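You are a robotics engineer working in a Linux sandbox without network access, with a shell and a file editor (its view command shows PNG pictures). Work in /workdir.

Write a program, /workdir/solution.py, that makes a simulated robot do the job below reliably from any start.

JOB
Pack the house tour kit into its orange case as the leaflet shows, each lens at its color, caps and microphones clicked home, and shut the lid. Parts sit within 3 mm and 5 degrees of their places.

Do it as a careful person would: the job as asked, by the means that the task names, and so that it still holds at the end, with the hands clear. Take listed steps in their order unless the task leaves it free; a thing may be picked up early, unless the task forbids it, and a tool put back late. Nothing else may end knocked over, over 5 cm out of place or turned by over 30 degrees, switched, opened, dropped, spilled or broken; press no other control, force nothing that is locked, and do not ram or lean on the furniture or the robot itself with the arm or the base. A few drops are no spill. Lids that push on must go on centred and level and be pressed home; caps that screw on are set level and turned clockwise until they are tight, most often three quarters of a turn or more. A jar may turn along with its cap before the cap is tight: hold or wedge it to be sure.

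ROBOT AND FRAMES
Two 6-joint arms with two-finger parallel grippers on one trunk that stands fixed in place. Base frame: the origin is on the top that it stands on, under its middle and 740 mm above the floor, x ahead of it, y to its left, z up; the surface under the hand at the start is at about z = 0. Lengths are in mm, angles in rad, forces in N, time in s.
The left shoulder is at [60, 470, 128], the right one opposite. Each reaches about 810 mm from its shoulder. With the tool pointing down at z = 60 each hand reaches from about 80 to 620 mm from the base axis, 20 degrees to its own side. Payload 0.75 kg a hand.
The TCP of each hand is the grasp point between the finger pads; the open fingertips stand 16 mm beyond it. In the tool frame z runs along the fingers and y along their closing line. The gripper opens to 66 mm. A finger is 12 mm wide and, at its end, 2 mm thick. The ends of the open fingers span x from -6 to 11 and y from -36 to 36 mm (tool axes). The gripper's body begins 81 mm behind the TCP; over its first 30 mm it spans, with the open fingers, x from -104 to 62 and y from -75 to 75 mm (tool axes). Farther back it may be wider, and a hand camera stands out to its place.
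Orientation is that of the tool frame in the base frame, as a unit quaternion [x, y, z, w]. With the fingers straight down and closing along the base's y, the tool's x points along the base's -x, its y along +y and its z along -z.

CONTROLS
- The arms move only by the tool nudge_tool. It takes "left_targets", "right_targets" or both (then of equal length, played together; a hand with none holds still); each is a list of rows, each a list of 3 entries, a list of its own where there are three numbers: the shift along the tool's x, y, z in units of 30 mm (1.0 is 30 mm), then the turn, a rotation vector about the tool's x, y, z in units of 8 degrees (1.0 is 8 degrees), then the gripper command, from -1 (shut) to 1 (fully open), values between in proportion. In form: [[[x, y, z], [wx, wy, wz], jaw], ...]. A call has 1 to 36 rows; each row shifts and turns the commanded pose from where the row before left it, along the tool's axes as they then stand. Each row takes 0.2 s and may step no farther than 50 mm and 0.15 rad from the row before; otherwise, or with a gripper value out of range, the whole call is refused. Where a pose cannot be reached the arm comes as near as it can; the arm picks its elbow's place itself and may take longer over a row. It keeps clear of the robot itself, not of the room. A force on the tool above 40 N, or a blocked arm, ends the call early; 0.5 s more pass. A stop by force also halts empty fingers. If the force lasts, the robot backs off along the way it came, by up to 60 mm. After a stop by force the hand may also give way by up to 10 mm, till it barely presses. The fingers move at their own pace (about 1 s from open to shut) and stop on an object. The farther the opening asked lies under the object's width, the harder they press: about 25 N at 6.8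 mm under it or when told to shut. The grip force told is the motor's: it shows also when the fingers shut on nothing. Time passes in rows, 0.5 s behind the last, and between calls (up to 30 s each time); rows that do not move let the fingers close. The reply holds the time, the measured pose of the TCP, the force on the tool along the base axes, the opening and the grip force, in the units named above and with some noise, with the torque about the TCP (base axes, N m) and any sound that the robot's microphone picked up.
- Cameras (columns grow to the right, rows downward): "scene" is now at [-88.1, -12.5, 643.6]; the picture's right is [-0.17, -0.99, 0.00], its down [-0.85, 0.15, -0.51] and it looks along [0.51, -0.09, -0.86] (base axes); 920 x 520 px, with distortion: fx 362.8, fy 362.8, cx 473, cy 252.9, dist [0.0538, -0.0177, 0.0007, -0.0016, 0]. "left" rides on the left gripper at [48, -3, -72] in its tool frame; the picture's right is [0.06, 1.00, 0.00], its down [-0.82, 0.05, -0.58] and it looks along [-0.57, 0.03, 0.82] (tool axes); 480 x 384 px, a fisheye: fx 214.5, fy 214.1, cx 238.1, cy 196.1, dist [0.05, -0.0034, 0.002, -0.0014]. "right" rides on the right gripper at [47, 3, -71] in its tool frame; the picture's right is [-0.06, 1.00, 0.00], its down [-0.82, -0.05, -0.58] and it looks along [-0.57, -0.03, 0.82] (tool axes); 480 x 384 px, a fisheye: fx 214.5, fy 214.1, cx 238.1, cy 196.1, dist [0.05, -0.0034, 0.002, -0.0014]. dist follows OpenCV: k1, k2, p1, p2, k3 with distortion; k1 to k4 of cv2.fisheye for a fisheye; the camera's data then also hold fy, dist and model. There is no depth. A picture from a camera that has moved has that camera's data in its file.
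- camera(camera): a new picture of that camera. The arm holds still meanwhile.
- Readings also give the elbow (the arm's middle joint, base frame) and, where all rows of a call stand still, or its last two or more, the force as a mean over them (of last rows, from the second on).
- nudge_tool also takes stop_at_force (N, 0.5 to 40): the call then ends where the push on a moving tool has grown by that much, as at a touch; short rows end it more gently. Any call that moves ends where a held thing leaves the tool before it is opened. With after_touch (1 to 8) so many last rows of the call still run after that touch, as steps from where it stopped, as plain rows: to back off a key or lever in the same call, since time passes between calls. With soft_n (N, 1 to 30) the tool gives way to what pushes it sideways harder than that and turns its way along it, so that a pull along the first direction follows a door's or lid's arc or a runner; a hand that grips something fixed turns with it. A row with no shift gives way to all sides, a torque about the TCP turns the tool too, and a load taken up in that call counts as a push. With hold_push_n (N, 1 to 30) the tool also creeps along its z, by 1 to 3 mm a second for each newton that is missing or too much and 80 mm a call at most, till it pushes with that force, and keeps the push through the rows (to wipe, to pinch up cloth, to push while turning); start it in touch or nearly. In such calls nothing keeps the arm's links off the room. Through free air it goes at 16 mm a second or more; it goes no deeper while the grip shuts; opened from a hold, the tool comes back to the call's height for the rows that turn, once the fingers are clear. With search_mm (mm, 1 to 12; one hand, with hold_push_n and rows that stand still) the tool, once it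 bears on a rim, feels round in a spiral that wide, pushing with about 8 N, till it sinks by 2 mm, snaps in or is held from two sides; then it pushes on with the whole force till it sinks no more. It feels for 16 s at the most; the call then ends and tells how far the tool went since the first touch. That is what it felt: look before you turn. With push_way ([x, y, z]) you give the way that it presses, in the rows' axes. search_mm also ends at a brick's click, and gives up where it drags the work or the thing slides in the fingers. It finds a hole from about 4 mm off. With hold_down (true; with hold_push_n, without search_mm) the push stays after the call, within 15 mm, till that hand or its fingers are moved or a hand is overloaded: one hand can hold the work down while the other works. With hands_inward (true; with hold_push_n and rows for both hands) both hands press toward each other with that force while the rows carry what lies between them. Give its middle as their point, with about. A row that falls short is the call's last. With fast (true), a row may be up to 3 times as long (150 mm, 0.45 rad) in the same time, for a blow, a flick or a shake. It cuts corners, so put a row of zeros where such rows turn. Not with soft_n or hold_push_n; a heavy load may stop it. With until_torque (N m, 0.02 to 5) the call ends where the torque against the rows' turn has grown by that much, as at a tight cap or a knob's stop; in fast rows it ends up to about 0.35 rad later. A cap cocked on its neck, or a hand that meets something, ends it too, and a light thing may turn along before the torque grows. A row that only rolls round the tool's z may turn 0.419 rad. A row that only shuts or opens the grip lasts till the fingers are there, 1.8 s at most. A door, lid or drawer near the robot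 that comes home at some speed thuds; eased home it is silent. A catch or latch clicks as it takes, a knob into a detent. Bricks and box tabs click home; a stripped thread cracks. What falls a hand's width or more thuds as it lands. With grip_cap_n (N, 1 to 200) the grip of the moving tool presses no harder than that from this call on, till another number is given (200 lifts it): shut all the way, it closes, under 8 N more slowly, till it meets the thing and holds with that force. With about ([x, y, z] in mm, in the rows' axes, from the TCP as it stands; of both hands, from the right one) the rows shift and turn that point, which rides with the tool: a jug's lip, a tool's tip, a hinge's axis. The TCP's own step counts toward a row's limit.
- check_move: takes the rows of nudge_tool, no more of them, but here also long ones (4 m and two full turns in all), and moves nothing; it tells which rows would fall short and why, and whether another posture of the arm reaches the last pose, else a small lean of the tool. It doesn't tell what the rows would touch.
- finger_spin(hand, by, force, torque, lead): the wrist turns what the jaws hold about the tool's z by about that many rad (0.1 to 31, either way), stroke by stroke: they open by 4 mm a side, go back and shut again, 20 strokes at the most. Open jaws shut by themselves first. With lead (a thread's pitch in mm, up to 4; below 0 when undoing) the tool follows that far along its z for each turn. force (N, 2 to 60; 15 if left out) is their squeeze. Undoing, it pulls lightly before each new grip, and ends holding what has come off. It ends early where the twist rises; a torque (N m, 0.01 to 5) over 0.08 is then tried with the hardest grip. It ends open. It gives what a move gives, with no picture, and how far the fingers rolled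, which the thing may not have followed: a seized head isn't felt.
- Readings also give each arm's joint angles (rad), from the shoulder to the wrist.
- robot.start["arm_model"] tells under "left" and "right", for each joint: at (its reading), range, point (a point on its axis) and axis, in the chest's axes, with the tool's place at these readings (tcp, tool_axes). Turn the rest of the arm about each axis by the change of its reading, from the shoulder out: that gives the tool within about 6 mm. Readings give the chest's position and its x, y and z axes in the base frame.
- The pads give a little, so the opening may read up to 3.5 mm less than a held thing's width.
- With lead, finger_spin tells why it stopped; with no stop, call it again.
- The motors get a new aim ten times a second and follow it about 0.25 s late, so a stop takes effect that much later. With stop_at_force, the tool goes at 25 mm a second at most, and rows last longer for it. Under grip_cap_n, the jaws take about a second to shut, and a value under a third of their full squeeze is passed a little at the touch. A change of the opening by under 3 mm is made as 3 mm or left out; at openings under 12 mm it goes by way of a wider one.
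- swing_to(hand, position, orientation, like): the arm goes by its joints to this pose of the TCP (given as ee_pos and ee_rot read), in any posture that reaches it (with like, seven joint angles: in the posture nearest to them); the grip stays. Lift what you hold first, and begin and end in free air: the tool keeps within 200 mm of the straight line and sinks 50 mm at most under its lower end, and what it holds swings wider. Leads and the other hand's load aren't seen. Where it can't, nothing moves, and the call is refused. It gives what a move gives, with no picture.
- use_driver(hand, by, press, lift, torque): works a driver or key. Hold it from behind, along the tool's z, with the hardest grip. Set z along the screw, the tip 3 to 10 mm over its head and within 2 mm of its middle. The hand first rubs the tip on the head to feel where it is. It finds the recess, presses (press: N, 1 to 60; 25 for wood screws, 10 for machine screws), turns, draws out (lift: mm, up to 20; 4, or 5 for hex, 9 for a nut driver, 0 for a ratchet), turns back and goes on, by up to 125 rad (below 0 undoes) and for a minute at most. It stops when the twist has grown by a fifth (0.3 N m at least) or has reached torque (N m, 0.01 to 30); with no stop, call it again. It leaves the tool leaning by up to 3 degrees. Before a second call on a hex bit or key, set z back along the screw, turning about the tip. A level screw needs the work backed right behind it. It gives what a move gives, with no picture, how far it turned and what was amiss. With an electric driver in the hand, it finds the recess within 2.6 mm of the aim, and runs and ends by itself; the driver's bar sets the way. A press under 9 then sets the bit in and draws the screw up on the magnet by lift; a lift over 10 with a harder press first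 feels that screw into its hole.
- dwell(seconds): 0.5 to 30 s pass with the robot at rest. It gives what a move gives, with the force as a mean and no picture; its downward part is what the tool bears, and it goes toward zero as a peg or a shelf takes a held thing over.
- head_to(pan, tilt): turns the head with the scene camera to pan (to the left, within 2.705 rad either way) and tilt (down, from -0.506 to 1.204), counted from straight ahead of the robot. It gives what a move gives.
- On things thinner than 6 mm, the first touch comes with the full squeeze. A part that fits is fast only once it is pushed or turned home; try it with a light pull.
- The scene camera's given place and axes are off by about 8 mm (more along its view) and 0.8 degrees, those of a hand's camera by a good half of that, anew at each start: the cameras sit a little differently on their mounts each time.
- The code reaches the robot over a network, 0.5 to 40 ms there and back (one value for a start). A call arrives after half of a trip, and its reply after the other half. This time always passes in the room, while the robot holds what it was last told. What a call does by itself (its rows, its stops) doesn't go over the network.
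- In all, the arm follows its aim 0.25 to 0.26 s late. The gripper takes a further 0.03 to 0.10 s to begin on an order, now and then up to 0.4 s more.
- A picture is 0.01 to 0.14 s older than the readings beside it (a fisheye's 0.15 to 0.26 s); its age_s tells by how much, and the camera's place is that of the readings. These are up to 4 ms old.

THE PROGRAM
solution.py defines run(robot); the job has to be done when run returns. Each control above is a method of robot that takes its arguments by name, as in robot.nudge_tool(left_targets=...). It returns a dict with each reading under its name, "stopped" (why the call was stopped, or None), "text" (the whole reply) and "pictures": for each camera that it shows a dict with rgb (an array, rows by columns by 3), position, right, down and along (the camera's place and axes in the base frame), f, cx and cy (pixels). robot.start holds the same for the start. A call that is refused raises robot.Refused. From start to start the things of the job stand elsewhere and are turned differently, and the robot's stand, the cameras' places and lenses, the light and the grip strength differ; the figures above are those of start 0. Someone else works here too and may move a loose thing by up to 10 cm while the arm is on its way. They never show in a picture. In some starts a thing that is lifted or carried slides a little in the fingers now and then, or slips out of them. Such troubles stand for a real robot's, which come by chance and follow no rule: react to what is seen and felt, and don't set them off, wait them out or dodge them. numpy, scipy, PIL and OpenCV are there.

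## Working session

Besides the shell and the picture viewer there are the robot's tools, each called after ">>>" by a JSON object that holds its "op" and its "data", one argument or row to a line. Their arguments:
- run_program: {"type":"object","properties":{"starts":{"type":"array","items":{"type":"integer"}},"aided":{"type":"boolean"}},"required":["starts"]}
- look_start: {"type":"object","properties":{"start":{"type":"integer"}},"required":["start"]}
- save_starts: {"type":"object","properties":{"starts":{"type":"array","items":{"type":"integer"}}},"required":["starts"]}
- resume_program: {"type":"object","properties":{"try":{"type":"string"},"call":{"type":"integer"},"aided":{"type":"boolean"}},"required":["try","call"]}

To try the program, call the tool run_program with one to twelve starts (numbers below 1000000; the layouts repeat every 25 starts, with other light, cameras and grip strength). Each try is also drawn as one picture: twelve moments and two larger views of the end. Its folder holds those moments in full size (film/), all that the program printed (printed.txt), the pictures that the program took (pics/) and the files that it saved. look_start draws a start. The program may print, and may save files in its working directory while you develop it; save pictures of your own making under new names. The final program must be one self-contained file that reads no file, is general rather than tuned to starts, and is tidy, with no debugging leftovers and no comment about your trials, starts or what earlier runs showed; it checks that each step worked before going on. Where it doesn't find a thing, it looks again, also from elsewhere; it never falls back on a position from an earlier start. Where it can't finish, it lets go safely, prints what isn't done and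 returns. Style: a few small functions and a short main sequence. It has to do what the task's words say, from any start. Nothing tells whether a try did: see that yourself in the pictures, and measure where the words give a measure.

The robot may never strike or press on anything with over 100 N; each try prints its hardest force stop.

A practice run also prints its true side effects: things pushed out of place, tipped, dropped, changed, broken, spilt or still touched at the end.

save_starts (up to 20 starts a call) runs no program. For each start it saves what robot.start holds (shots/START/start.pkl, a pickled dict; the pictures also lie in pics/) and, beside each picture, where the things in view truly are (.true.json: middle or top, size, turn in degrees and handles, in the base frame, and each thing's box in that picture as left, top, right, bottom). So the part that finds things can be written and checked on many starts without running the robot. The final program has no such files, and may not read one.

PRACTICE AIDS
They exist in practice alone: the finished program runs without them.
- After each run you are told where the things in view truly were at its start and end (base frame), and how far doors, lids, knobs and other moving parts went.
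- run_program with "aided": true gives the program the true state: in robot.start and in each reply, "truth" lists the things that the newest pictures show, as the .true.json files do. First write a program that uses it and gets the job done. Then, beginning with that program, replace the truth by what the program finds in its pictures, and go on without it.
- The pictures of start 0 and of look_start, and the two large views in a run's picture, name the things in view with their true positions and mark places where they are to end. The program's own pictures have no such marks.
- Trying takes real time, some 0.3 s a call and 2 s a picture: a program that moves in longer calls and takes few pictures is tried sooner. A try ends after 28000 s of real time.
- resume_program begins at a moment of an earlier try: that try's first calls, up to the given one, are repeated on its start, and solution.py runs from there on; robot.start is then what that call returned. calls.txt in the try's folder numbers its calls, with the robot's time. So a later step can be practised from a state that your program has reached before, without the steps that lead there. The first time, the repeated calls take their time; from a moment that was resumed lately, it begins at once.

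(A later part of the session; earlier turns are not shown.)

```bash
cd /workdir && cat src/40_pictures.py src/45_finding.py src/50_arm.py
```

```text
# ---------------------------------------------------------------- pictures

class Picture:
    """A camera's picture with the camera's pose; blind marks the pixels that tell nothing."""

    def __init__(self, shot, pose=None):
        self.rgb = np.asarray(shot["rgb"], np.float32)
        self.focus = np.array([shot["f"], shot["fy"]])
        self.centre = np.array([shot["cx"], shot["cy"]])
        self.dist = np.asarray(shot["dist"], float)
        self.fisheye = shot["model"] == "fisheye"
        self.pose = pose
        if pose is None:
            self.pose = shift(*shot["position"])
            axes = np.c_[shot["right"], shot["down"], shot["along"]]
            self.pose[:3, :3] = Rotation.from_matrix(axes).as_matrix()
        self.smooth = cv2.GaussianBlur(self.rgb, (0, 0), 0.7)
        self.blind = np.zeros(self.rgb.shape[:2], np.uint8)
        self.blind[:3] = self.blind[-3:] = self.blind[:, :3] = self.blind[:, -3:] = 1
        if self.fisheye:
            rows, columns = np.indices(self.blind.shape)
            self.blind[np.hypot(columns - columns.mean(), rows - rows.mean()) > 235] = 1

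    @property
    def eye(self):
        return origin(self.pose)

    def project(self, points):
        x, y, z = np.moveaxis((points - self.eye) @ self.pose[:3, :3], -1, 0)
        k = self.dist
        if self.fisheye:
            radius = np.hypot(x, y) + 1e-9
            angle = np.arctan2(radius, z)
            scale = angle * np.polyval([k[3], k[2], k[1], k[0], 1], np.minimum(angle, 1.5) ** 2) / radius
            return np.stack([x * scale, y * scale], -1) * self.focus + self.centre
        x, y = x / np.maximum(z, 1), y / np.maximum(z, 1)
        square = np.minimum(x * x + y * y, 4)
        scale = np.polyval([k[4], k[1], k[0], 1], square) + 2 * (k[2] * y + k[3] * x)
        return np.stack([x * scale + k[3] * square, y * scale + k[2] * square], -1) * self.focus + self.centre

    def far_points(self, pixels):
        """Points on the pixels' lines of sight: where these meet the table, or 2 m off."""
        undistort = cv2.fisheye.undistortPoints if self.fisheye else cv2.undistortPoints
        scaled = (np.reshape(pixels, (-1, 1, 2)) - self.centre) / self.focus
        sight = unit(rotate(self.pose, at_height(undistort(scaled, np.eye(3), self.dist)[:, 0], 1)))
        return self.eye + sight * self.eye[Z] / np.maximum(-sight[:, Z:], self.eye[Z] / 2000)

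    def covered(self, bodies, margin):
        """The pixels that are blind or that show one of the bodies, grown by margin."""
        height, width = self.blind.shape
        points = self.far_points(grid(np.arange(1, height, 3), np.arange(1, width, 3))[:, ::-1])
        hidden = np.any([np.zeros(len(points))] + [body.hides(points, self.eye, margin) for body in bodies], 0)
        hidden = hidden.reshape((height + 1) // 3, -1).astype(np.uint8)
        return cv2.resize(hidden, (width, height), interpolation=cv2.INTER_NEAREST) | self.blind

    def lookup(self, image, pixels):
        column, row = np.moveaxis(np.rint(pixels).astype(int), -1, 0)
        return image[row.clip(0, image.shape[0] - 1), column.clip(0, image.shape[1] - 1)]

    def sees(self, points):
        return self.lookup(self.blind, self.project(points)) == 0

    def across(self, points, along):
        """The pixels of edge points and the picture's direction across the edge at each."""
        pixels = self.project(points)
        return pixels, unit(self.project(points + 0.2 * along) - pixels)[..., ::-1] * (1, -1)

    def contrast(self, points, along, masked=True):
        """How plainly the picture shows edges at the points: a mean along the last axis."""
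        soft = cv2.GaussianBlur(np.log(self.rgb + 10), (0, 0), 1.5)
        counted = 1 - self.blind[..., None] * masked
        soft_x, soft_y = cv2.Sobel(soft, -1, 1, 0) * counted, cv2.Sobel(soft, -1, 0, 1) * counted
        pixels, normal = self.across(points, along)
        slope = self.lookup(soft_x, pixels) * normal[..., :1] + self.lookup(soft_y, pixels) * normal[..., 1:]
        return np.sqrt(np.minimum(length(slope), 1.0)).mean(-1)

    def nearest_edges(self, points, along, reach):
        """The picture's edges within reach (pixels) of edge points: pixels, normals, strengths."""
        pixels, normal = self.across(points, along)
        offsets = np.arange(-reach - 1, reach + 1.01, 0.5)
        profile = 0
        for aside in (-1, 0, 1):
            line = (pixels + aside * normal[:, ::-1] * (1, -1))[:, None] + offsets[:, None] * normal[:, None]
            profile += cv2.remap(self.smooth, line.astype(np.float32), None, cv2.INTER_CUBIC) / 3
        slope = length(profile[:, 2:] - profile[:, :-2])
        before, here, after = slope[:, :-2], slope[:, 1:-1], slope[:, 2:]
        offsets = offsets[2:-2]
        merit = ((here >= before) & (here >= after)) * np.sqrt(here) * np.exp(-0.5 * (offsets / reach) ** 2)
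        best = np.arange(len(pixels)), merit.argmax(1)
        between = (before - after)[best] / np.minimum((before - 2 * here + after)[best], -1e-6) / 4
        found = pixels + (offsets[best[1]] + between.clip(-0.25, 0.25))[:, None] * normal
        return found, normal, here[best] * (merit[best] > 0)


def visible_outline(picture, shape, pose, blockers):
    """The edge points of a shape at a pose, and their directions, that the picture can show."""
    points, along = shape.outline(origin(inverse(pose) @ picture.pose))
    points, along = apply(pose, points), rotate(pose, along)
    shown = picture.sees(points)
    for blocker in blockers:
        shown[shown] = ~blocker.hides(points[shown], picture.eye)
    return points[shown], along[shown]


def search_edges(picture, shape, pose, pivot, twists, blockers=()):
    """Among the twists of the pose about pivot, the pose whose edges show best."""
    points, along = visible_outline(picture, shape, pose, blockers)
    if len(points) < 12:
        return pose
    every = slice(None, None, 1 + len(points) // 160)
    moves = pivot @ twist(twists) @ inverse(pivot)
    return moves[picture.contrast(apply(moves, points[every]), rotate(moves, along[every])).argmax()] @ pose


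def fit_edges(picture, shape, expected, pivot, spread, blockers=(), guess=None, reaches=(6, 4, 3, 2, 2)):
    """Fit a shape's pose to the picture's edges; spread tells how far it may twist about pivot.

    Gives the pose and the share of its visible edges that the picture bears out.
    """
    back = inverse(pivot)
    pose = expected if guess is None else guess
    six = untwist(back @ pose @ inverse(expected) @ pivot)
    for reach in reaches:
        points, along = visible_outline(picture, shape, pose, blockers)
        if len(points) < 12:
            return expected, 0.0
        found, normal, strength = picture.nearest_edges(points, along, reach)
        local = apply(back @ expected @ inverse(pose), points)
        weight = np.minimum(strength / 8, 1) * min(1, (60 / len(points)) ** 0.5)

        def gaps(six):
            return dot(picture.project(apply(pivot @ twist(six), local)) - found, normal)

        six = solve(lambda six: gaps(six) * weight * 6 / reach, spread, six, 1.5 * weight + 1e-6, 3)
        pose = pivot @ twist(six) @ back @ expected
    return pose, np.mean((abs(gaps(six)) < 0.8) & (strength > 3))
# ---------------------------------------------------------------- finding things by colour and shape

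# Greenness, warmth and lightness of each colour: logarithms of ratios, the last two against the table.
TINTS = {"dark": (0, -0.03, -0.6), "grey": (0, 0, -0.1), "white": (0.01, 0.09, 0.4), "yellow": (0.46, 1.37, 0),
         "teal": (0.32, -0.62, -0.25), "blue": (-0.05, -0.75, -0.2), "green": (0.58, -0.07, -0.2),
         "red": (-0.35, 0.85, -0.2), "cyan": (0.2, -0.6, 1.0), "orange": (-0.08, 1.3, 0)}
Match = collections.namedtuple("Match", "quality pose")


def weighed(tints):
    """Tints scaled so that equal differences tell about equally much."""
    scaled = np.asarray(tints, np.float32) * np.float32((1, 0.5, 0.13))
    return scaled / np.sqrt(np.maximum(length(scaled[..., :2]) / 0.22, 1))[..., None]


def correlate(image, template):
    return cv2.matchTemplate(image.astype(np.float32), template.astype(np.float32), cv2.TM_CCORR)


class Colours:
    """How each pixel of a picture differs from the green table round it; known bodies are left out."""

    def __init__(self, picture, known=(), margin=3):
        self.picture = picture
        logs = np.log(picture.smooth + 8)
        red, green, blue = np.moveaxis(logs, -1, 0)
        tints = np.dstack([green - (red + blue) / 2, red - blue, logs.mean(2)])
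        soft = cv2.GaussianBlur(tints, (0, 0), 1.5)
        table = (abs(soft[..., 0] - 0.2) < 0.1) & (abs(soft[..., 1]) < 0.35) & (picture.blind == 0)
        share = (table + np.float32(1e-4))[..., None]
        usual = (tints * share ** 2).sum((0, 1)) / (share ** 2).sum()
        local = cv2.blur(np.where(table[..., None], tints, usual) * share, (61, 61)) / cv2.blur(share, (61, 61))[..., None]
        self.table = weighed((usual[0], 0, 0))
        self.excess = weighed(tints - np.dstack([0 * red, 0 * red + usual[1], local[..., 2]]))
        self.excess -= weighed(local * (1, 1, 0) - usual * (0, 1, 0))
        self.open = (picture.covered(known, margin) == 0).astype(np.float32)

    def sample(self, points):
        """The excess over the table at a grid of points, and whether the picture is open there."""
        pixels = self.picture.project(points).astype(np.float32)
        return cv2.remap(self.excess, pixels, None, cv2.INTER_LINEAR), cv2.remap(self.open, pixels, None, cv2.INTER_LINEAR)

    def bare(self, points):
        """How much a grid of points looks like the bare table, and how much like something else."""
        excess, open_ = self.sample(points)
        other = (length(excess) / 0.09 - 0.6).clip(0, 1)
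        return (1 - other) * open_, other * open_

    def match(self, shape, poses, reach, cell):
        """For each of the poses, the best match of the shape within reach (mm) of it, sideways.

        The quality is 1 where all of the shape shows in its colours with the table all round it.
        """
        eye = self.picture.eye
        corners = apply(poses, shape.corners).reshape(-1, 3) - eye
        sight = corners.mean(0)
        aside = unit(np.cross(sight, (1e-6, 0, 1)))
        axes = np.array([unit(np.cross(sight, aside)), aside]) * cell
        spread = abs(corners / (corners @ unit(sight)).clip(1)[:, None] @ axes.T).max(0) * length(sight) / cell ** 2
        rim, extra = 1 + int(np.cbrt(shape.high[Z] * (shape.high - shape.low)[:2].prod()) / 5 / cell), int(reach / cell)
        half = (spread + rim + 1).astype(int).clip(0, 120) + extra
        points = eye + sight + (np.moveaxis(np.indices(2 * half + 1), 0, -1) - half) @ axes
        excess, open_ = self.sample(points)
        excess *= open_[..., None]
        middle = points[extra:len(points) - extra, extra:points.shape[1] - extra]
        blur = np.hypot(1.1 * length(sight) / self.picture.focus[0] / cell, 0.4)
        palette = np.array([*(weighed(TINTS[prism.colour]) - self.table for prism in shape.prisms), (0, 0, 0)])
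        matches = []
        for pose in poses:
            local = apply(inverse(pose), np.vstack([middle.reshape(-1, 3), eye]))
            met = shape.first_met(local[:-1], local[-1]).reshape(middle.shape[:2])
            template = cv2.GaussianBlur(palette[met], (0, 0), blur)
            window = cv2.dilate(np.uint8(met >= 0), cv2.getStructuringElement(cv2.MORPH_ELLIPSE, (2 * rim + 1,) * 2))
            quality = 2 * correlate(excess, template) / (
                correlate(dot(excess, excess), window) + correlate(0.25 + 0.75 * open_, dot(template, template)) + 1e-6)
            best = np.array(np.unravel_index(quality.argmax(), quality.shape))
            toward = sight + (best - extra) @ axes
            matches.append(Match(quality.max(), shift(*(toward * sight[Z] / min(toward[Z], -1) - sight)[:2]) @ pose))
        return sorted(matches, key=lambda match: -match.quality)

    def refine(self, shape, pose, reach, cell, turning=7.5):
        """The best match near a pose, within reach (mm) and turning (degrees) of it."""
        for step, near in ((turning / 1.5, reach), (turning / 4, 3 * cell)):
            pivot = shift(*apply(pose, shape.corners).mean(0))
            poses = pivot @ turn(Z, np.array([-1, 0, 1] if turning else [0]) * step * DEG) @ inverse(pivot) @ pose
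            quality, pose = self.match(shape, poses, near, cell)[0]
        return Match(quality, pose)

    def blobs(self):
        """Spots on the table where something shows that is not known."""
        xs, ys = np.arange(-160, 760, 4), np.arange(-660, 661, 4)
        points = grid(xs, ys, [12]).reshape(len(xs), len(ys), 3)
        table, other = self.bare(points)
        something = cv2.GaussianBlur(other, (0, 0), 2.0)
        something *= cv2.blur(table, (41, 41)) > cv2.blur(other, (41, 41))
        something *= length(points - self.picture.eye) < 2.2 * self.picture.eye[Z]
        spots = []
        while something.max() > 0.4 and len(spots) < 50:
            row, column = np.unravel_index(something.argmax(), something.shape)
            spots.append(points[row, column])
            cv2.circle(something, (int(column), int(row)), 9, 0, -1)
        return spots


def best_of(matches):
    return max(matches, key=lambda match: match.quality)


def poses_at(kind, rests, spot):
    """The poses, 15 degrees apart, that a part can have at a spot when it lies in one of the rests."""
    yaws = [np.arange(0, 360 / (len(kind.spins) if abs(rest[Z, Z]) > 0.9 else 1), 15) * DEG for rest in rests]
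    return np.vstack([shift(*spot[:2]) @ turn(Z, turns) @ rest for rest, turns in zip(rests, yaws)])


def find_case(picture):
    """The open case's pose according to a picture of the whole table, and how well it is borne out."""
    colours = Colours(picture, FIXED)
    pose = best_of(colours.match(OPEN_CASE, shift(*spot) @ turn(Z, np.arange(0, 360, 15) * DEG), 120, 12)[0]
                   for spot in grid((200, 400), (-220, 0, 220))).pose
    pose = colours.refine(OPEN_CASE, pose, 40, 4, turning=15).pose
    steps = np.arange(-12, 13, 2)
    pose = search_edges(picture, FOAM_TOP, pose, pose, grid(steps, steps, [0], [0], [0], np.arange(-5, 6) * DEG))
    return fit_edges(picture, FOAM_TOP, pose, pose, (10, 10, 0, 0, 0, 0.05),
                     [Body("lid", LID, lid_pose(pose, LID_OPEN))], reaches=(3, 2, 2))


def find_leaflet(picture, known):
    """The pose of the leaflet, which stands across the table, and how well it is borne out."""
    colours = Colours(picture, known, 8)
    pose = best_of(colours.match(LEAFLET_FOOT, shift(*spot) @ turn(Z, np.arange(-102, -77, 4) * DEG), 64, 6)[0]
                   for spot in grid((350, 450, 550), np.arange(-400, 401, 100))).pose
    pose = colours.refine(LEAFLET_FOOT, pose, 30, 3, turning=3).pose
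    return fit_edges(picture, LEAFLET, pose, pose, (10, 10, 0, 0, 0, 0.03), known, reaches=(4, 3, 2))


def find_wall(picture, known):
    """The pose of the wall along the table's far edge."""
    colours = Colours(picture, known, 15)
    distance, yaw = grid(np.arange(400, 900, 4), np.arange(-105, -74) * DEG).T
    poses = shift(distance) @ turn(Z, yaw)
    before, behind = (colours.bare(apply(poses, grid(np.arange(-600, 601, 15), [y], [0]))) for y in (-6, 6))
    return poses[(before[0] * behind[1]).sum(1).argmax()]


def find_parts(colours, wanted, rests=None):
    """Matches, best first, of the wanted kinds of part at the picture's blobs; one for each blob."""
    found = []
    for spot in colours.blobs():
        matches = [(colours.match(kind.shape, poses_at(kind, rests(kind), spot), 30, 2.5)[0], kind) for kind in wanted]
        found += [(colours.refine(kind.shape, match.pose, 9, 1.5), kind)
                  for match, kind in sorted(matches, key=lambda pair: -pair[0].quality)[:2] if match.quality > 0.5]
    return sorted(found, key=lambda pair: -pair[0].quality)
# ---------------------------------------------------------------- the arms

JOINT_LOW = np.array([-0.85, -1.7, 0.12, -2.9, 0.35, -2.95])
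JOINT_HIGH = np.array([1.29, 1.17, 3.02, 2.9, 2.12, 2.95])
PARKED = np.array([-0.1, -0.45, 1.75, 0.0, 1.8, 0.0])
FRICTION_LAG = np.array([0.004, 0.016, 0.016, 0.006, 0.006, 0.006])
LEAST_STEP = np.array([4, 5, 6, 12, 12, 25]) * 1e-4
DOWN = turn(Y, 180 * DEG)               # fingers down, the hand's camera toward -x
OPEN = 66.0
FINGER_EDGES = np.array([[(8.6, 0.5, 16.6), (-1.2, -0.1, 15.1)],        # y counts from the pad
                         [(-1.2, -0.1, 15.1), (-25.3, 6.73, -50.0)],
                         [(8.6, 0.5, 16.6), (18.03, 22.06, -32.0)]])
FINGER_HULL = np.array([(8.6, 0.5, 16.6), (-1.2, -0.1, 15.1), (-40, 11, -90), (-30, 80, -80),
                        (22, 31, -52), (22, 70, -60)])


def arm_frames(sign, joints):
    """Frames at the shoulder, the elbow and the TCP; sign is 1 for the right arm, else -1."""
    waist, shoulder, elbow, roll, pitch, spin = np.moveaxis(joints, -1, 0)
    upper = shift(60, -470 * sign, 127.8) @ turn(Z, sign * waist) @ turn(Y, shoulder)
    fore = upper @ shift(59.6, 0, 300) @ turn(Y, elbow)
    wrist = fore @ shift(z=300) @ turn(Z, sign * roll) @ turn(Y, pitch) @ turn(Z, sign * spin)
    return upper, fore, wrist @ shift(z=199.7)


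def arm_joints(sign, tool):
    """The joint angles that put the TCP at a pose (or a stack of poses); NaN out of reach."""
    x, y, z = np.moveaxis(origin(tool) - 199.7 * tool[..., :3, Z] - (60, -470 * sign, 127.8), -1, 0)
    upper, kink, radius = np.hypot(59.6, 300), np.arctan2(59.6, 300), np.hypot(x, y)
    cosine = (radius ** 2 + z ** 2 - upper ** 2 - 300 ** 2) / (2 * upper * 300)
    bend = np.arccos(np.where(abs(cosine) <= 1, cosine, np.nan))
    shoulder = np.arctan2(radius, z) - np.arctan2(300 * np.sin(bend), upper + 300 * np.cos(bend)) - kink
    waist, elbow = np.arctan2(y, x), bend + kink
    hand = turn(Y, -shoulder - elbow) @ turn(Z, -waist) @ tool
    return np.stack([sign * waist, shoulder, elbow, sign * np.arctan2(hand[..., Y, Z], hand[..., X, Z]),
                     np.arccos(hand[..., Z, Z].clip(-1, 1)),
                     sign * np.arctan2(hand[..., Z, Y], -hand[..., Z, X])], -1)


def finger_points(points, opening):
    """Points given for one finger, from its pad, on both fingers in the tool frame."""
    one = points + (0, opening / 2, 0)
    return np.stack([one, one * (1, -1, 1)])


class Arm:
    """One arm, moved by its joints. Its joint angles are the readings plus calibrated offsets."""

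    def __init__(self, robot, side):
        self.robot, self.side, self.sign = robot, side, 1 if side == "right" else -1
        self.offsets = np.zeros(6)
        self.mount = (shift(47, 2.8 * self.sign, -71.3) @ turn(Z, 3.45 * DEG * self.sign)
                      @ turn(Y, -35 * DEG) @ turn(Z, 90 * DEG))
        self.read(robot.start)
        self.aim = self.readings.copy()                     # where the motors are told to go
        self.lead = np.array([-FRICTION_LAG, FRICTION_LAG])  # aim minus reading, falling and rising
        self.way = np.zeros(6)                              # how each joint moved last
        self.jaw = OPEN
        self.heard = ""

    def read(self, reply):
        """Take in a reply; the TCP's reading is the finer one and trims those of the joints."""
        angles, place = np.delete(reply[self.side + "_joint angles"], 2), reply[self.side + "_ee_pos"]
        trim = solve(lambda trim: (origin(arm_frames(self.sign, angles + trim)[2]) - place) / 0.1,
                     np.full(6, 7e-4), outlier=np.inf, rounds=1)
        self.readings = angles + trim
        self.opening = reply[self.side + "_grip_width"]
        self.force = np.array(reply[self.side + "_wrist_force"])

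    @property
    def joints(self):
        return self.readings + self.offsets

    @property
    def tool(self):
        return arm_frames(self.sign, self.joints)[2]

    def joints_for(self, tool):
        """Joint angles for a pose (or a stack of poses) of the TCP; NaN beyond the joints' range."""
        joints = arm_joints(self.sign, tool)
        within = ((joints - self.offsets > JOINT_LOW) & (joints - self.offsets < JOINT_HIGH)).all(-1)
        return np.where(within[..., None], joints, np.nan)

    def rows_to(self, aim, pace):
        """Rows for nudge_tool that take the aim straight through joint space, pace mm at a time."""
        for count in itertools.count(1):
            tools = arm_frames(self.sign, np.linspace(self.aim, aim, count + 1))[2]
            steps = untwist(inverse(tools[:-1]) @ tools[1:])
            if length(steps[:, :3]).max() <= pace and length(steps[:, 3:]).max() < 0.145:
                break
        self.aim = aim
        jaw = 2 * self.jaw / OPEN - 1
        return [[(step[:3] / 30).tolist(), (step[3:] / (8 * DEG)).tolist(), jaw] for step in steps]

    def send(self, rows, **options):
        for first in range(0, len(rows), 36):
            reply = self.robot.nudge_tool(**{self.side + "_targets": rows[first:first + 36]}, **options)
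            self.read(reply)
            self.heard += reply["text"]
            if reply["stopped"]:
                self.aim, self.way = self.readings.copy(), np.zeros(6)
                raise Setback(f"the {self.side} arm was stopped: {reply['stopped']}")

    def follow(self, path, pace=45.0, learn=True, rest=3):
        """Go through the joint angles of the path, aiming ahead by what friction holds back."""
        start, way, rows = self.readings, self.way, []
        last = start
        for goal in np.asarray(path) - self.offsets:
            moving = abs(goal - last) > LEAST_STEP
            way = np.where(moving, np.sign(goal - last), way)
            lead = np.where(moving, np.where(way > 0, self.lead[1], self.lead[0]), self.aim - last)
            rows += self.rows_to(last + lead, pace) if (abs(last + lead - self.aim) > 0.008).any() else []
            rows += self.rows_to(goal + lead, pace)
            start, last = last, goal
        self.send(rows + self.rows_to(self.aim, 1) * rest)
        if learn:
            self.learn_lead(way * moving, self.readings - start)
        self.way = way

    def learn_lead(self, way, went):
        """Correct the leads by how far each joint that was to move now trails its aim."""
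        for joint in np.flatnonzero(way):
            rising = int(way[joint] > 0)
            change = self.aim[joint] - self.readings[joint] - self.lead[rising, joint]
            self.lead[rising, joint] += change
            if abs(went[joint]) > 0.05 or (way[joint] == self.way[joint] and abs(went[joint]) > 0.002):
                self.lead[1 - rising, joint] += change
        half = ((self.lead[1] - self.lead[0]) / 2).clip(0.3 * FRICTION_LAG, 2 * FRICTION_LAG)
        self.lead = self.lead.mean(0) + np.array([-half, half])

    def line(self, goal):
        """Joint angles along the straight way from where the TCP is to a pose."""
        six = untwist(inverse(self.tool) @ goal)
        count = 1 + int(length(six[:3]) / 12 + length(six[3:]) / 0.1)
        path = arm_joints(self.sign, self.tool @ twist(np.linspace(six / count, six, count)))
        if np.isnan(path).any() or abs(np.diff(np.vstack([self.joints, path]), axis=0)).max() > 1:
            raise Setback(f"the {self.side} arm cannot go straight on")
        return path

    def slide(self, goal, pace=15.0, learn=True):
        self.follow(self.line(goal), pace, learn, rest=2)

    def settle(self, goal, within=0.4):
        """Slide to a pose, and correct until the readings agree with it."""
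        for _ in range(6):
            self.slide(goal)
            miss = untwist(inverse(goal) @ self.tool)
            if length(miss[:3]) < within and length(miss[3:]) < within * DEG:
                break

    def grip(self, opening, force=200):
        """Move the fingers; gives the opening at which they come to rest."""
        self.jaw = float(np.clip(opening, 0, OPEN))
        for _ in range(4):
            before = self.opening
            self.send(self.rows_to(self.aim, 1), grip_cap_n=force)
            if abs(self.opening - self.jaw) < 1.5 or abs(self.opening - before) < 0.4:
                break
        return self.opening

    def look(self):
        """A picture of the hand's camera, blind where the fingers are."""
        shot = self.robot.camera(camera=self.side)["pictures"][self.side]
        picture = Picture(shot, self.tool @ self.mount)
        picture.fingers = np.zeros_like(picture.blind)
        for hull in finger_points(FINGER_HULL, self.opening):
            lines = np.linspace(hull[:, None], hull[None], 12).reshape(-1, 3)
            pixels = picture.project(apply(self.tool, lines)).astype(np.int32)
            cv2.fillConvexPoly(picture.fingers, cv2.convexHull(pixels), 1)
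        picture.fingers[340:] = 1
        picture.blind |= cv2.dilate(picture.fingers, np.ones((7, 7), np.uint8))
        return picture
```

```bash
cd /workdir && cat src/55_room.py src/60_calibration.py src/70_bench.py src/75_planning.py
```

```text
# ---------------------------------------------------------------- keeping clear

def finger_balls():
    balls = []
    for back in (1, 4, 8, 13, 19, 26, 35, 46, 60, 75):
        radius = 1.2 + 0.2 * back
        for x in np.linspace(-2.2 - 0.37 * back + radius, 9.6 + 0.2 * back - radius, 3 if back < 15 else 2):
            balls.append((x, 1.2 + 0.27 * back, 16.5 - back, radius))
    return np.array(balls)


# Balls (x, y, z, radius) round the robot's links, each in its link's frame.
FINGER = finger_balls()
UPPER_ARM, FOREARM = grid([0], [0], (190, 245, 300), [50]), grid([0], [0], np.arange(0, 251, 50), [45])
HAND = np.vstack([balls_in((-33, -79, -113), (33, 79, -79), 17), balls_in((-108, -23, -127), (-20, 23, -79), 23),
                  [(47, 0, -82, 22), (0, 0, -130, 48), (0, 0, -165, 48), (0, 0, -200, 48)]])
LEAST_GAPS = np.r_[np.full(len(UPPER_ARM) + len(FOREARM), 12),
                   (0.08 * length(np.vstack([HAND, FINGER, FINGER])[:, :3] - PINCH)).clip(1, 8)]


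def held_balls(part, hold):
    """Balls along the edges of a part that is held at the pose hold in the tool frame."""
    points = np.vstack([solid.edges[::5, :3] for solid in part.shape.solids])
    return np.c_[apply(hold, points), np.ones(len(points))]


class Obstacles:
    """The solids of some bodies, and the table, as rounded boxes."""

    def __init__(self, bodies):
        solids = [(body.pose @ solid.middle, solid) for body in bodies for solid in body.shape.solids]
        self.frames = inverse(np.array([middle for middle, _ in solids]))
        self.radii = np.array([solid.radius for _, solid in solids])
        self.halves = np.array([solid.half for _, solid in solids]) - np.outer(self.radii, (1, 1, 0))

    def distances(self, points, chosen=slice(None)):
        beyond = np.maximum(abs(apply(self.frames[chosen], points)) - self.halves[chosen, None], 0)
        sideways = np.maximum(np.hypot(beyond[..., X], beyond[..., Y]) - self.radii[chosen, None], 0)
        return np.hypot(sideways, beyond[..., Z])

    def gaps(self, frames, balls):
        """How far each ball stays clear (up to 50 mm) with its frame at each of the poses."""
        middle = balls[:, :3].mean(0, keepdims=True)
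        extent = (length(balls[:, :3] - middle) + balls[:, 3]).max()
        centres = apply(frames, balls[:, :3])
        nearest = centres[..., Z].copy()
        for solid, near in enumerate(self.distances(apply(frames, middle)[:, 0]) < extent + 50):
            if near.any():
                distances = self.distances(centres[near].reshape(-1, 3), [solid])
                nearest[near] = np.minimum(nearest[near], distances.reshape(-1, len(balls)))
        return np.minimum(nearest - balls[:, 3], 50)

    def arm_gaps(self, arm, joints, opening, load=None):
        """How far each ball of an arm, and of its load, stays clear in each of the postures."""
        upper, fore, tool = arm_frames(arm.sign, joints)
        groups = [(upper, UPPER_ARM), (fore, FOREARM), (tool, HAND), (tool @ shift(y=opening / 2), FINGER),
                  (tool @ shift(y=-opening / 2), FINGER * (1, -1, 1, 1))] + ([] if load is None else [(tool, load)])
        return np.hstack([self.gaps(*group) for group in groups])

    def room(self, arm, tools, opening):
        """For each pose of the tool, how many times over the arm keeps its least gaps; 0 out of reach."""
        joints = arm.joints_for(tools)
        reached = ~np.isnan(joints).any(1)
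        room = np.zeros(len(tools))
        if reached.any():
            gaps = self.arm_gaps(arm, joints[reached], np.broadcast_to(opening, len(tools))[reached])
            room[reached] = (gaps / LEAST_GAPS).min(1).clip(0, 3)
        return room


MAST = Body("mast", Shape(Prism(circle(92), 0, 47, None), Prism(circle(66), 47, 92, None),
                          Prism(circle(40), 0, 500, None, frame=shift(z=60) @ turn(Y, -17 * DEG))), np.eye(4))
ARM_FOOT = Shape(Prism(circle(206), 0, 18, None), Prism(circle(140), 0, 150, None),
                 Prism(rectangle(130, 100, -130), 0, 70, None))
FIXED = [MAST, *(Body("arm's foot", ARM_FOOT, shift(60, y)) for y in (-470, 470))]
PARKED_ARM = Shape(Prism(rectangle(520, 170, 100), 230, 560, None))


def waypoints(arm, joints):
    """Postures above this one, and drawn back from it, that a way round things may lead through."""
    tool = arm_frames(arm.sign, joints)[2]
    lifted = arm.joints_for(shift(z=np.array([20, 45, 80, 130, 190])) @ tool)
    drawn_back = [np.r_[joints[0], posture, joints[5]] for posture in
                  ((0.2, 1.45, 0, 1.4), (0.0, 1.3, 0, 1.75), (-0.2, 1.9, 0, 1.4), PARKED[1:5])]
    halfway = [(joints + posture) / 2 for posture in drawn_back]
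    return [joints, *lifted[~np.isnan(lifted).any(1)], *halfway, *drawn_back]


def effort(joints, others):
    """Roughly how far (mm) the hand travels between postures."""
    return length((others - joints) * (400, 400, 300, 250, 250, 200))


def find_way(arm, goal, obstacles, margin, load=None):
    """Joint angles that lead to the goal margin clear of the obstacles, less near the two ends."""
    start = arm.joints
    at_ends = obstacles.arm_gaps(arm, np.array([start, goal]), arm.opening, load)
    checked = {}

    def is_clear(one, other):
        key = one.tobytes() + other.tobytes()
        if key not in checked:
            postures = np.linspace(one, other, 2 + int(effort(one, other) / 14))
            tips = origin(arm_frames(arm.sign, np.vstack([postures, start, goal]))[2])
            away = length(tips[:-2, None] - tips[-2:])[..., None]
            needed = (0.7 * at_ends - 1 + 0.12 * away).min(1).clip(None, margin)
            checked[key] = (obstacles.arm_gaps(arm, postures, arm.opening, load) >= needed).all()
        return checked[key]

    pairs = itertools.product(waypoints(arm, start), waypoints(arm, goal))
    for one, other in sorted(pairs, key=lambda p: effort(start, p[0]) + effort(*p) + effort(p[1], goal)):
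        if is_clear(start, one) and is_clear(other, goal) and is_clear(one, other):
            return [posture for posture in (one, other) if posture is not start and posture is not goal] + [goal]
    raise Setback(f"no free way for the {arm.side} arm")


def leaning_hands(leans):
    """Orientations of the tool: every spin about its own axis, at these leans to every side."""
    lean, side, spin = grid(np.array(leans) * DEG, np.arange(0, 360, 30) * DEG, np.arange(0, 360, 30) * DEG).T
    distinct = (lean > 0) | (side == 0)
    return (turn(Z, side) @ turn(Y, lean) @ turn(Z, spin) @ DOWN)[distinct]


def lean_of(tool):
    return np.arccos(-tool[..., Z, Z].clip(-1, 1))
# ---------------------------------------------------------------- calibration

ANY_WAY = (20, 20, 15, 0.08, 0.08, 0.08)


def finger_outline(opening):
    edges = np.vstack([edge_samples(*ends, np.zeros(3), np.zeros(3), spacing=1.5) for ends in FINGER_EDGES])
    points = finger_points(edges[:, :3], opening).reshape(-1, 3)
    return points, np.vstack([edges[:, 3:6], edges[:, 3:6] * (1, -1, 1)])


class FingerView:
    """A hand camera's picture as evidence of where the camera sits on the hand."""

    def __init__(self, picture, opening):
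        self.picture = picture
        self.points, self.along = finger_outline(opening)

    def seen_from(self, mount):
        """The fingers' edge points and directions, placed as the picture would see them."""
        placed = self.picture.pose @ inverse(mount)
        return apply(placed, self.points), rotate(placed, self.along)

    def match(self, mount, reach):
        self.found, self.normal, self.strength = self.picture.nearest_edges(*self.seen_from(mount), reach)

    def gaps(self, mount):
        pixels = self.picture.project(self.seen_from(mount)[0])
        return dot(pixels - self.found, self.normal) * np.minimum(self.strength / 8, 1)


def fit_mount(views, mount):
    """The camera's pose on the hand that puts the fingers where the views show them."""
    shifts = grid(np.arange(-10, 11), np.arange(-10, 11), np.arange(-18, 19, 2))
    mounts = mount @ shift(*shifts.T)
    contrast = sum(view.picture.contrast(*(each[:, ::5] for each in view.seen_from(mounts)), masked=False)
                   for view in views)
    six = np.r_[shifts[contrast.argmax()], 0, 0, 0]
    for reach in (4, 3, 2, 2):
        for view in views:
            view.match(mount @ twist(six), reach)
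        six = solve(lambda six: np.concatenate([view.gaps(mount @ twist(six)) for view in views]),
                    (5, 5, 8, 0.006, 0.006, 0.006), six, 0.5)
    return mount @ twist(six)


def see_foam(picture, case_pose, blockers, wide):
    """The case's pose according to a picture of its foam, and how well the picture bears it out."""
    pivot = case_pose @ shift(z=FOAM)
    guess = case_pose
    if wide:
        steps = np.arange(-30, 31, 4)
        twists = grid(steps, steps, (-20, -10, 0, 10, 20), [0], [0], np.arange(-7.5, 8, 2.5) * DEG)
        guess = search_edges(picture, FOAM_TOP, case_pose, pivot, twists, blockers)
    return fit_edges(picture, FOAM_TOP, case_pose, pivot, ANY_WAY, blockers, guess, (6, 5, 4, 3, 3, 2, 2))


def adjust(arms, case, sightings):
    """Fit the joints' offsets, the cameras' mounts and the case's pose to the sightings.

    A sighting is an arm, its readings, the case's pose in the camera's frame and a FingerView.
    """
    def unpack(values):
        mounts = [arm.mount @ twist(six) for arm, six in zip(arms, values[12:24].reshape(2, 6))]
        return values[:12].reshape(2, 6), mounts, case.pose @ shift(*values[24:26]) @ turn(Z, values[26])

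    def misfit(values):
        offsets, mounts, case_pose = unpack(values)
        gaps = []
        for arm, readings, seen, fingers in sightings:
            i = arms.index(arm)
            camera = arm_frames(arm.sign, readings + offsets[i])[2] @ mounts[i]
            gaps += [untwist(inverse(case_pose) @ camera @ seen) / (0.4, 0.4, 0.6, 0.003, 0.003, 0.002),
                     fingers.gaps(mounts[i]) / 1.5]
        return np.concatenate(gaps)

    spread = np.r_[[0.01, 0.01, 0.01, 0.03, 0.03, 0.03] * 2, [1, 1, 1, 0.006, 0.006, 0.006] * 2, 20, 20, 0.05]
    values = np.r_[arms[0].offsets, arms[1].offsets, np.zeros(15)]
    for outlier in (np.inf, 3.0):
        values = solve(misfit, spread, values, outlier, 3)
    worst = abs(misfit(values)).max()
    offsets, mounts, case.pose = unpack(values)
    for arm, own_offsets, mount in zip(arms, offsets, mounts):
        arm.offsets, arm.mount = own_offsets, mount
    return worst
# ---------------------------------------------------------------- the bench: what is where

class Bench:
    """The robot, and all that is known of the things round it."""

    def __init__(self, robot):
        self.robot = robot
        self.arms = [Arm(robot, "left"), Arm(robot, "right")]
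        self.case, self.leaflet, self.wall = Body("case", CASE), Body("leaflet", LEAFLET), Body("wall", WALL)
        self.lid_angle = LID_OPEN
        self.parts = []

    @property
    def lid(self):
        return Body("lid", LID, lid_pose(self.case.pose, self.lid_angle))

    def bodies(self, without=()):
        things = [*FIXED, self.case, self.lid, self.leaflet, self.wall, *self.parts]
        return [thing for thing in things if thing.pose is not None and thing not in without]

    def obstacles(self, arm, without=()):
        other = Body("other arm", PARKED_ARM, shift(60, 470 * arm.sign))
        return Obstacles([*self.bodies(without), other])

    def park(self, arm):
        if effort(arm.joints, PARKED) > 40:
            arm.follow(find_way(arm, PARKED, self.obstacles(arm), 35))

    def travel(self, arm, goal, margin=25):
        """Take an empty hand to a posture, with the other arm out of the way."""
        self.park(self.arms[arm is self.arms[0]])
        arm.follow(find_way(arm, goal, self.obstacles(arm), margin))

    def viewpoints(self, arm, point, distances, leans, margin, cost):
        """Postures, cheapest first, in which the hand's camera has a free view of a point."""
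        tools = shift(*point) @ leaning_hands(leans)[:, None] @ shift(-25, 0, -np.array(distances, float))
        tools = tools.reshape(-1, 4, 4)
        joints = arm.joints_for(tools)
        costs = cost(tools, joints)
        obstacles = self.obstacles(arm)
        screens = [body for body in self.bodies() if body.shape.high[Z] > 100 or body.name == "lid"]
        for i in np.argsort(costs)[:np.isfinite(costs).sum()]:
            eye = origin(tools[i] @ arm.mount)
            if (obstacles.arm_gaps(arm, joints[[i]], OPEN).min() >= margin
                    and not any(body.hides(np.array([point]), eye, 5)[0] for body in screens)):
                yield costs[i], joints[i]

    def calibrate(self):
        """Look at the foam from several sides with each hand, and calibrate the arms by it."""
        sightings = []
        for arm in self.arms:
            visited, views = [], []
            for attempt in range(10):
                def cost(tools, joints):
                    if not visited:
                        return lean_of(tools) * 300 + effort(arm.joints, joints) / 5
                    novelty = np.min([length((joints - old) * (6, 4, 4, 2, 2, 1)) for old in visited], 0)
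                    return effort(arm.joints, joints) / 400 - novelty

                spot = origin(self.case.pose @ shift((0, -50, 50)[attempt % 3], -10, FOAM))
                choices = self.viewpoints(arm, spot, (90, 140, 190) if views else (170, 210), (0, 15, 30),
                                          30 if len(views) > 1 else 45, cost)
                _, goal = next(choices, (None, None))
                if goal is None:
                    continue
                self.travel(arm, goal, 30 if len(views) > 1 else 45)
                visited.append(goal)
                if not views:
                    arm.mount = fit_mount([FingerView(arm.look(), arm.opening)], arm.mount)
                picture = arm.look()
                pose, share = see_foam(picture, self.case.pose, [self.lid], wide=True)
                if share > 0.7:
                    views.append(FingerView(picture, arm.opening))
                    views[-1].match(arm.mount, 3)
                    sightings.append((arm, arm.readings, inverse(picture.pose) @ pose, views[-1]))
                    worst = adjust(self.arms, self.case, sightings)
                    print(arm.side, round(share, 2), round(worst, 1), np.round(arm.offsets / DEG, 2))
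                if len(views) == 6:
                    break
# ---------------------------------------------------------------- choosing grips

HOVER = 40.0                            # height above a grip from which the hand looks and comes down
Move = collections.namedtuple("Move", "cost arm part width grip target")


def jaw_for(width):
    return np.minimum(width + 18, OPEN)


def grip_costs(bench, part, poses, heights, spread, care):
    """For the part at each pose: what each arm's each grip costs, and with which spin.

    The grip must be free at each of the heights, with the fingers opened by spread. Both results
    are arrays of poses by arms by grips; the cost is infinite where the grip cannot be taken.
    """
    kind = part.kind
    tools = poses[:, None, None] @ kind.spins[:, None] @ kind.grips
    fitting = (abs(tools[..., Z, Y]) < 0.2) & (lean_of(tools) < 62 * DEG) & (kind.awkwardness < 5)
    openings = np.broadcast_to(np.minimum(kind.widths + spread, OPEN), fitting.shape)
    costs = np.full((2,) + fitting.shape, np.inf)
    for arm, cost in zip(bench.arms, costs):
        obstacles, room = bench.obstacles(arm, [part]), 3.0 * fitting
        for height in heights:
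            free = room >= 1
            room[free] = np.minimum(room[free], obstacles.room(arm, shift(z=height) @ tools[free], openings[free]))
        free = room >= 1
        joints = arm.joints_for(tools[free]) - arm.offsets
        cramped = np.maximum(1 - np.minimum(joints - JOINT_LOW, JOINT_HIGH - joints) / 0.2, 0).sum(1)
        cost[free] = care * (lean_of(tools[free]) ** 2 * 3 + 3 / room[free] + 2 * cramped + abs(joints[:, 5]) / 10)
    return costs.min(2).swapaxes(0, 1), costs.argmin(2).swapaxes(0, 1)


def free_spots(bench, part):
    """Free spots on the table where a part can be put down: one for each arm, and one for both."""
    spots = grid(np.arange(90, 470, 20), np.arange(-460, 461, 20), [10])
    obstacles = Obstacles(bench.bodies([part]))
    gaps = np.minimum(obstacles.distances(spots).min(0), obstacles.distances(spots + (0, 0, 130)).min(0) - 50)
    crowding = np.maximum(part.kind.size.max() / 2 + 60 - gaps, 0) * 6
    left, right = (length(spots - (60, y, 10)) for y in (470, -470))
    askew = np.maximum(0.45 * (470 - abs(spots[:, Y])) + 60 - spots[:, X], 0) * 3
    wishes = abs(left - 340) + abs(spots[:, Y] - 300), abs(right - 340) + abs(spots[:, Y] + 300), np.maximum(left, right)
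    return np.array([spots[(crowding + askew + wish).argmin(), :2] for wish in wishes])


def next_move(bench, part, place):
    """The first move of the cheapest way to pack a part, by way of the table where that is needed."""
    kind = part.kind
    poses = np.array([part.pose, bench.case.pose @ seat_of(place, 4 * place.clicks)])
    here, here_spins = grip_costs(bench, part, poses[:1], (0, HOVER), 18, 1)
    onward, spins = grip_costs(bench, part, poses[1:], (0, place.depth + 5, place.depth + 30), 8, 2)
    total = here + onward + kind.awkwardness
    if total.min() > 14:
        yaws = turn(Z, np.arange(0, 360, 45) * DEG)
        stops = (shift(*free_spots(bench, part).T)[:, None, None] @ yaws[:, None] @ kind.rests).reshape(-1, 4, 4)
        at_stops, stop_spins = grip_costs(bench, part, stops, (0, HOVER), 18, 1)
        at_stops += 2 + (apply(stops, kind.middle[None])[:, 0, Z, None, None] / kind.size.min()) ** 2 / 2
        cheapest = onward[0]
        for _ in range(3):
            from_stops = at_stops + (at_stops + cheapest + kind.awkwardness).min((1, 2), keepdims=True)
            cheapest = np.minimum(cheapest, from_stops.min(0))
        total = here + np.vstack([onward, from_stops]) + kind.awkwardness
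        poses, spins = np.vstack([poses, stops]), np.vstack([spins, stop_spins])
    if np.isinf(total.min()):
        raise Setback(f"no grip brings the {part.name} to its place")
    target, arm, grip = np.unravel_index(total.argmin(), total.shape)
    spin = kind.spins[here_spins[0, arm, grip]]
    pose = poses[1 + target] @ kind.spins[spins[target, arm, grip]] @ inverse(spin)
    return Move(total.min(), bench.arms[arm], part, kind.widths[grip], spin @ kind.grips[grip],
                pose if target else inverse(poses[1]) @ pose), target > 0
```

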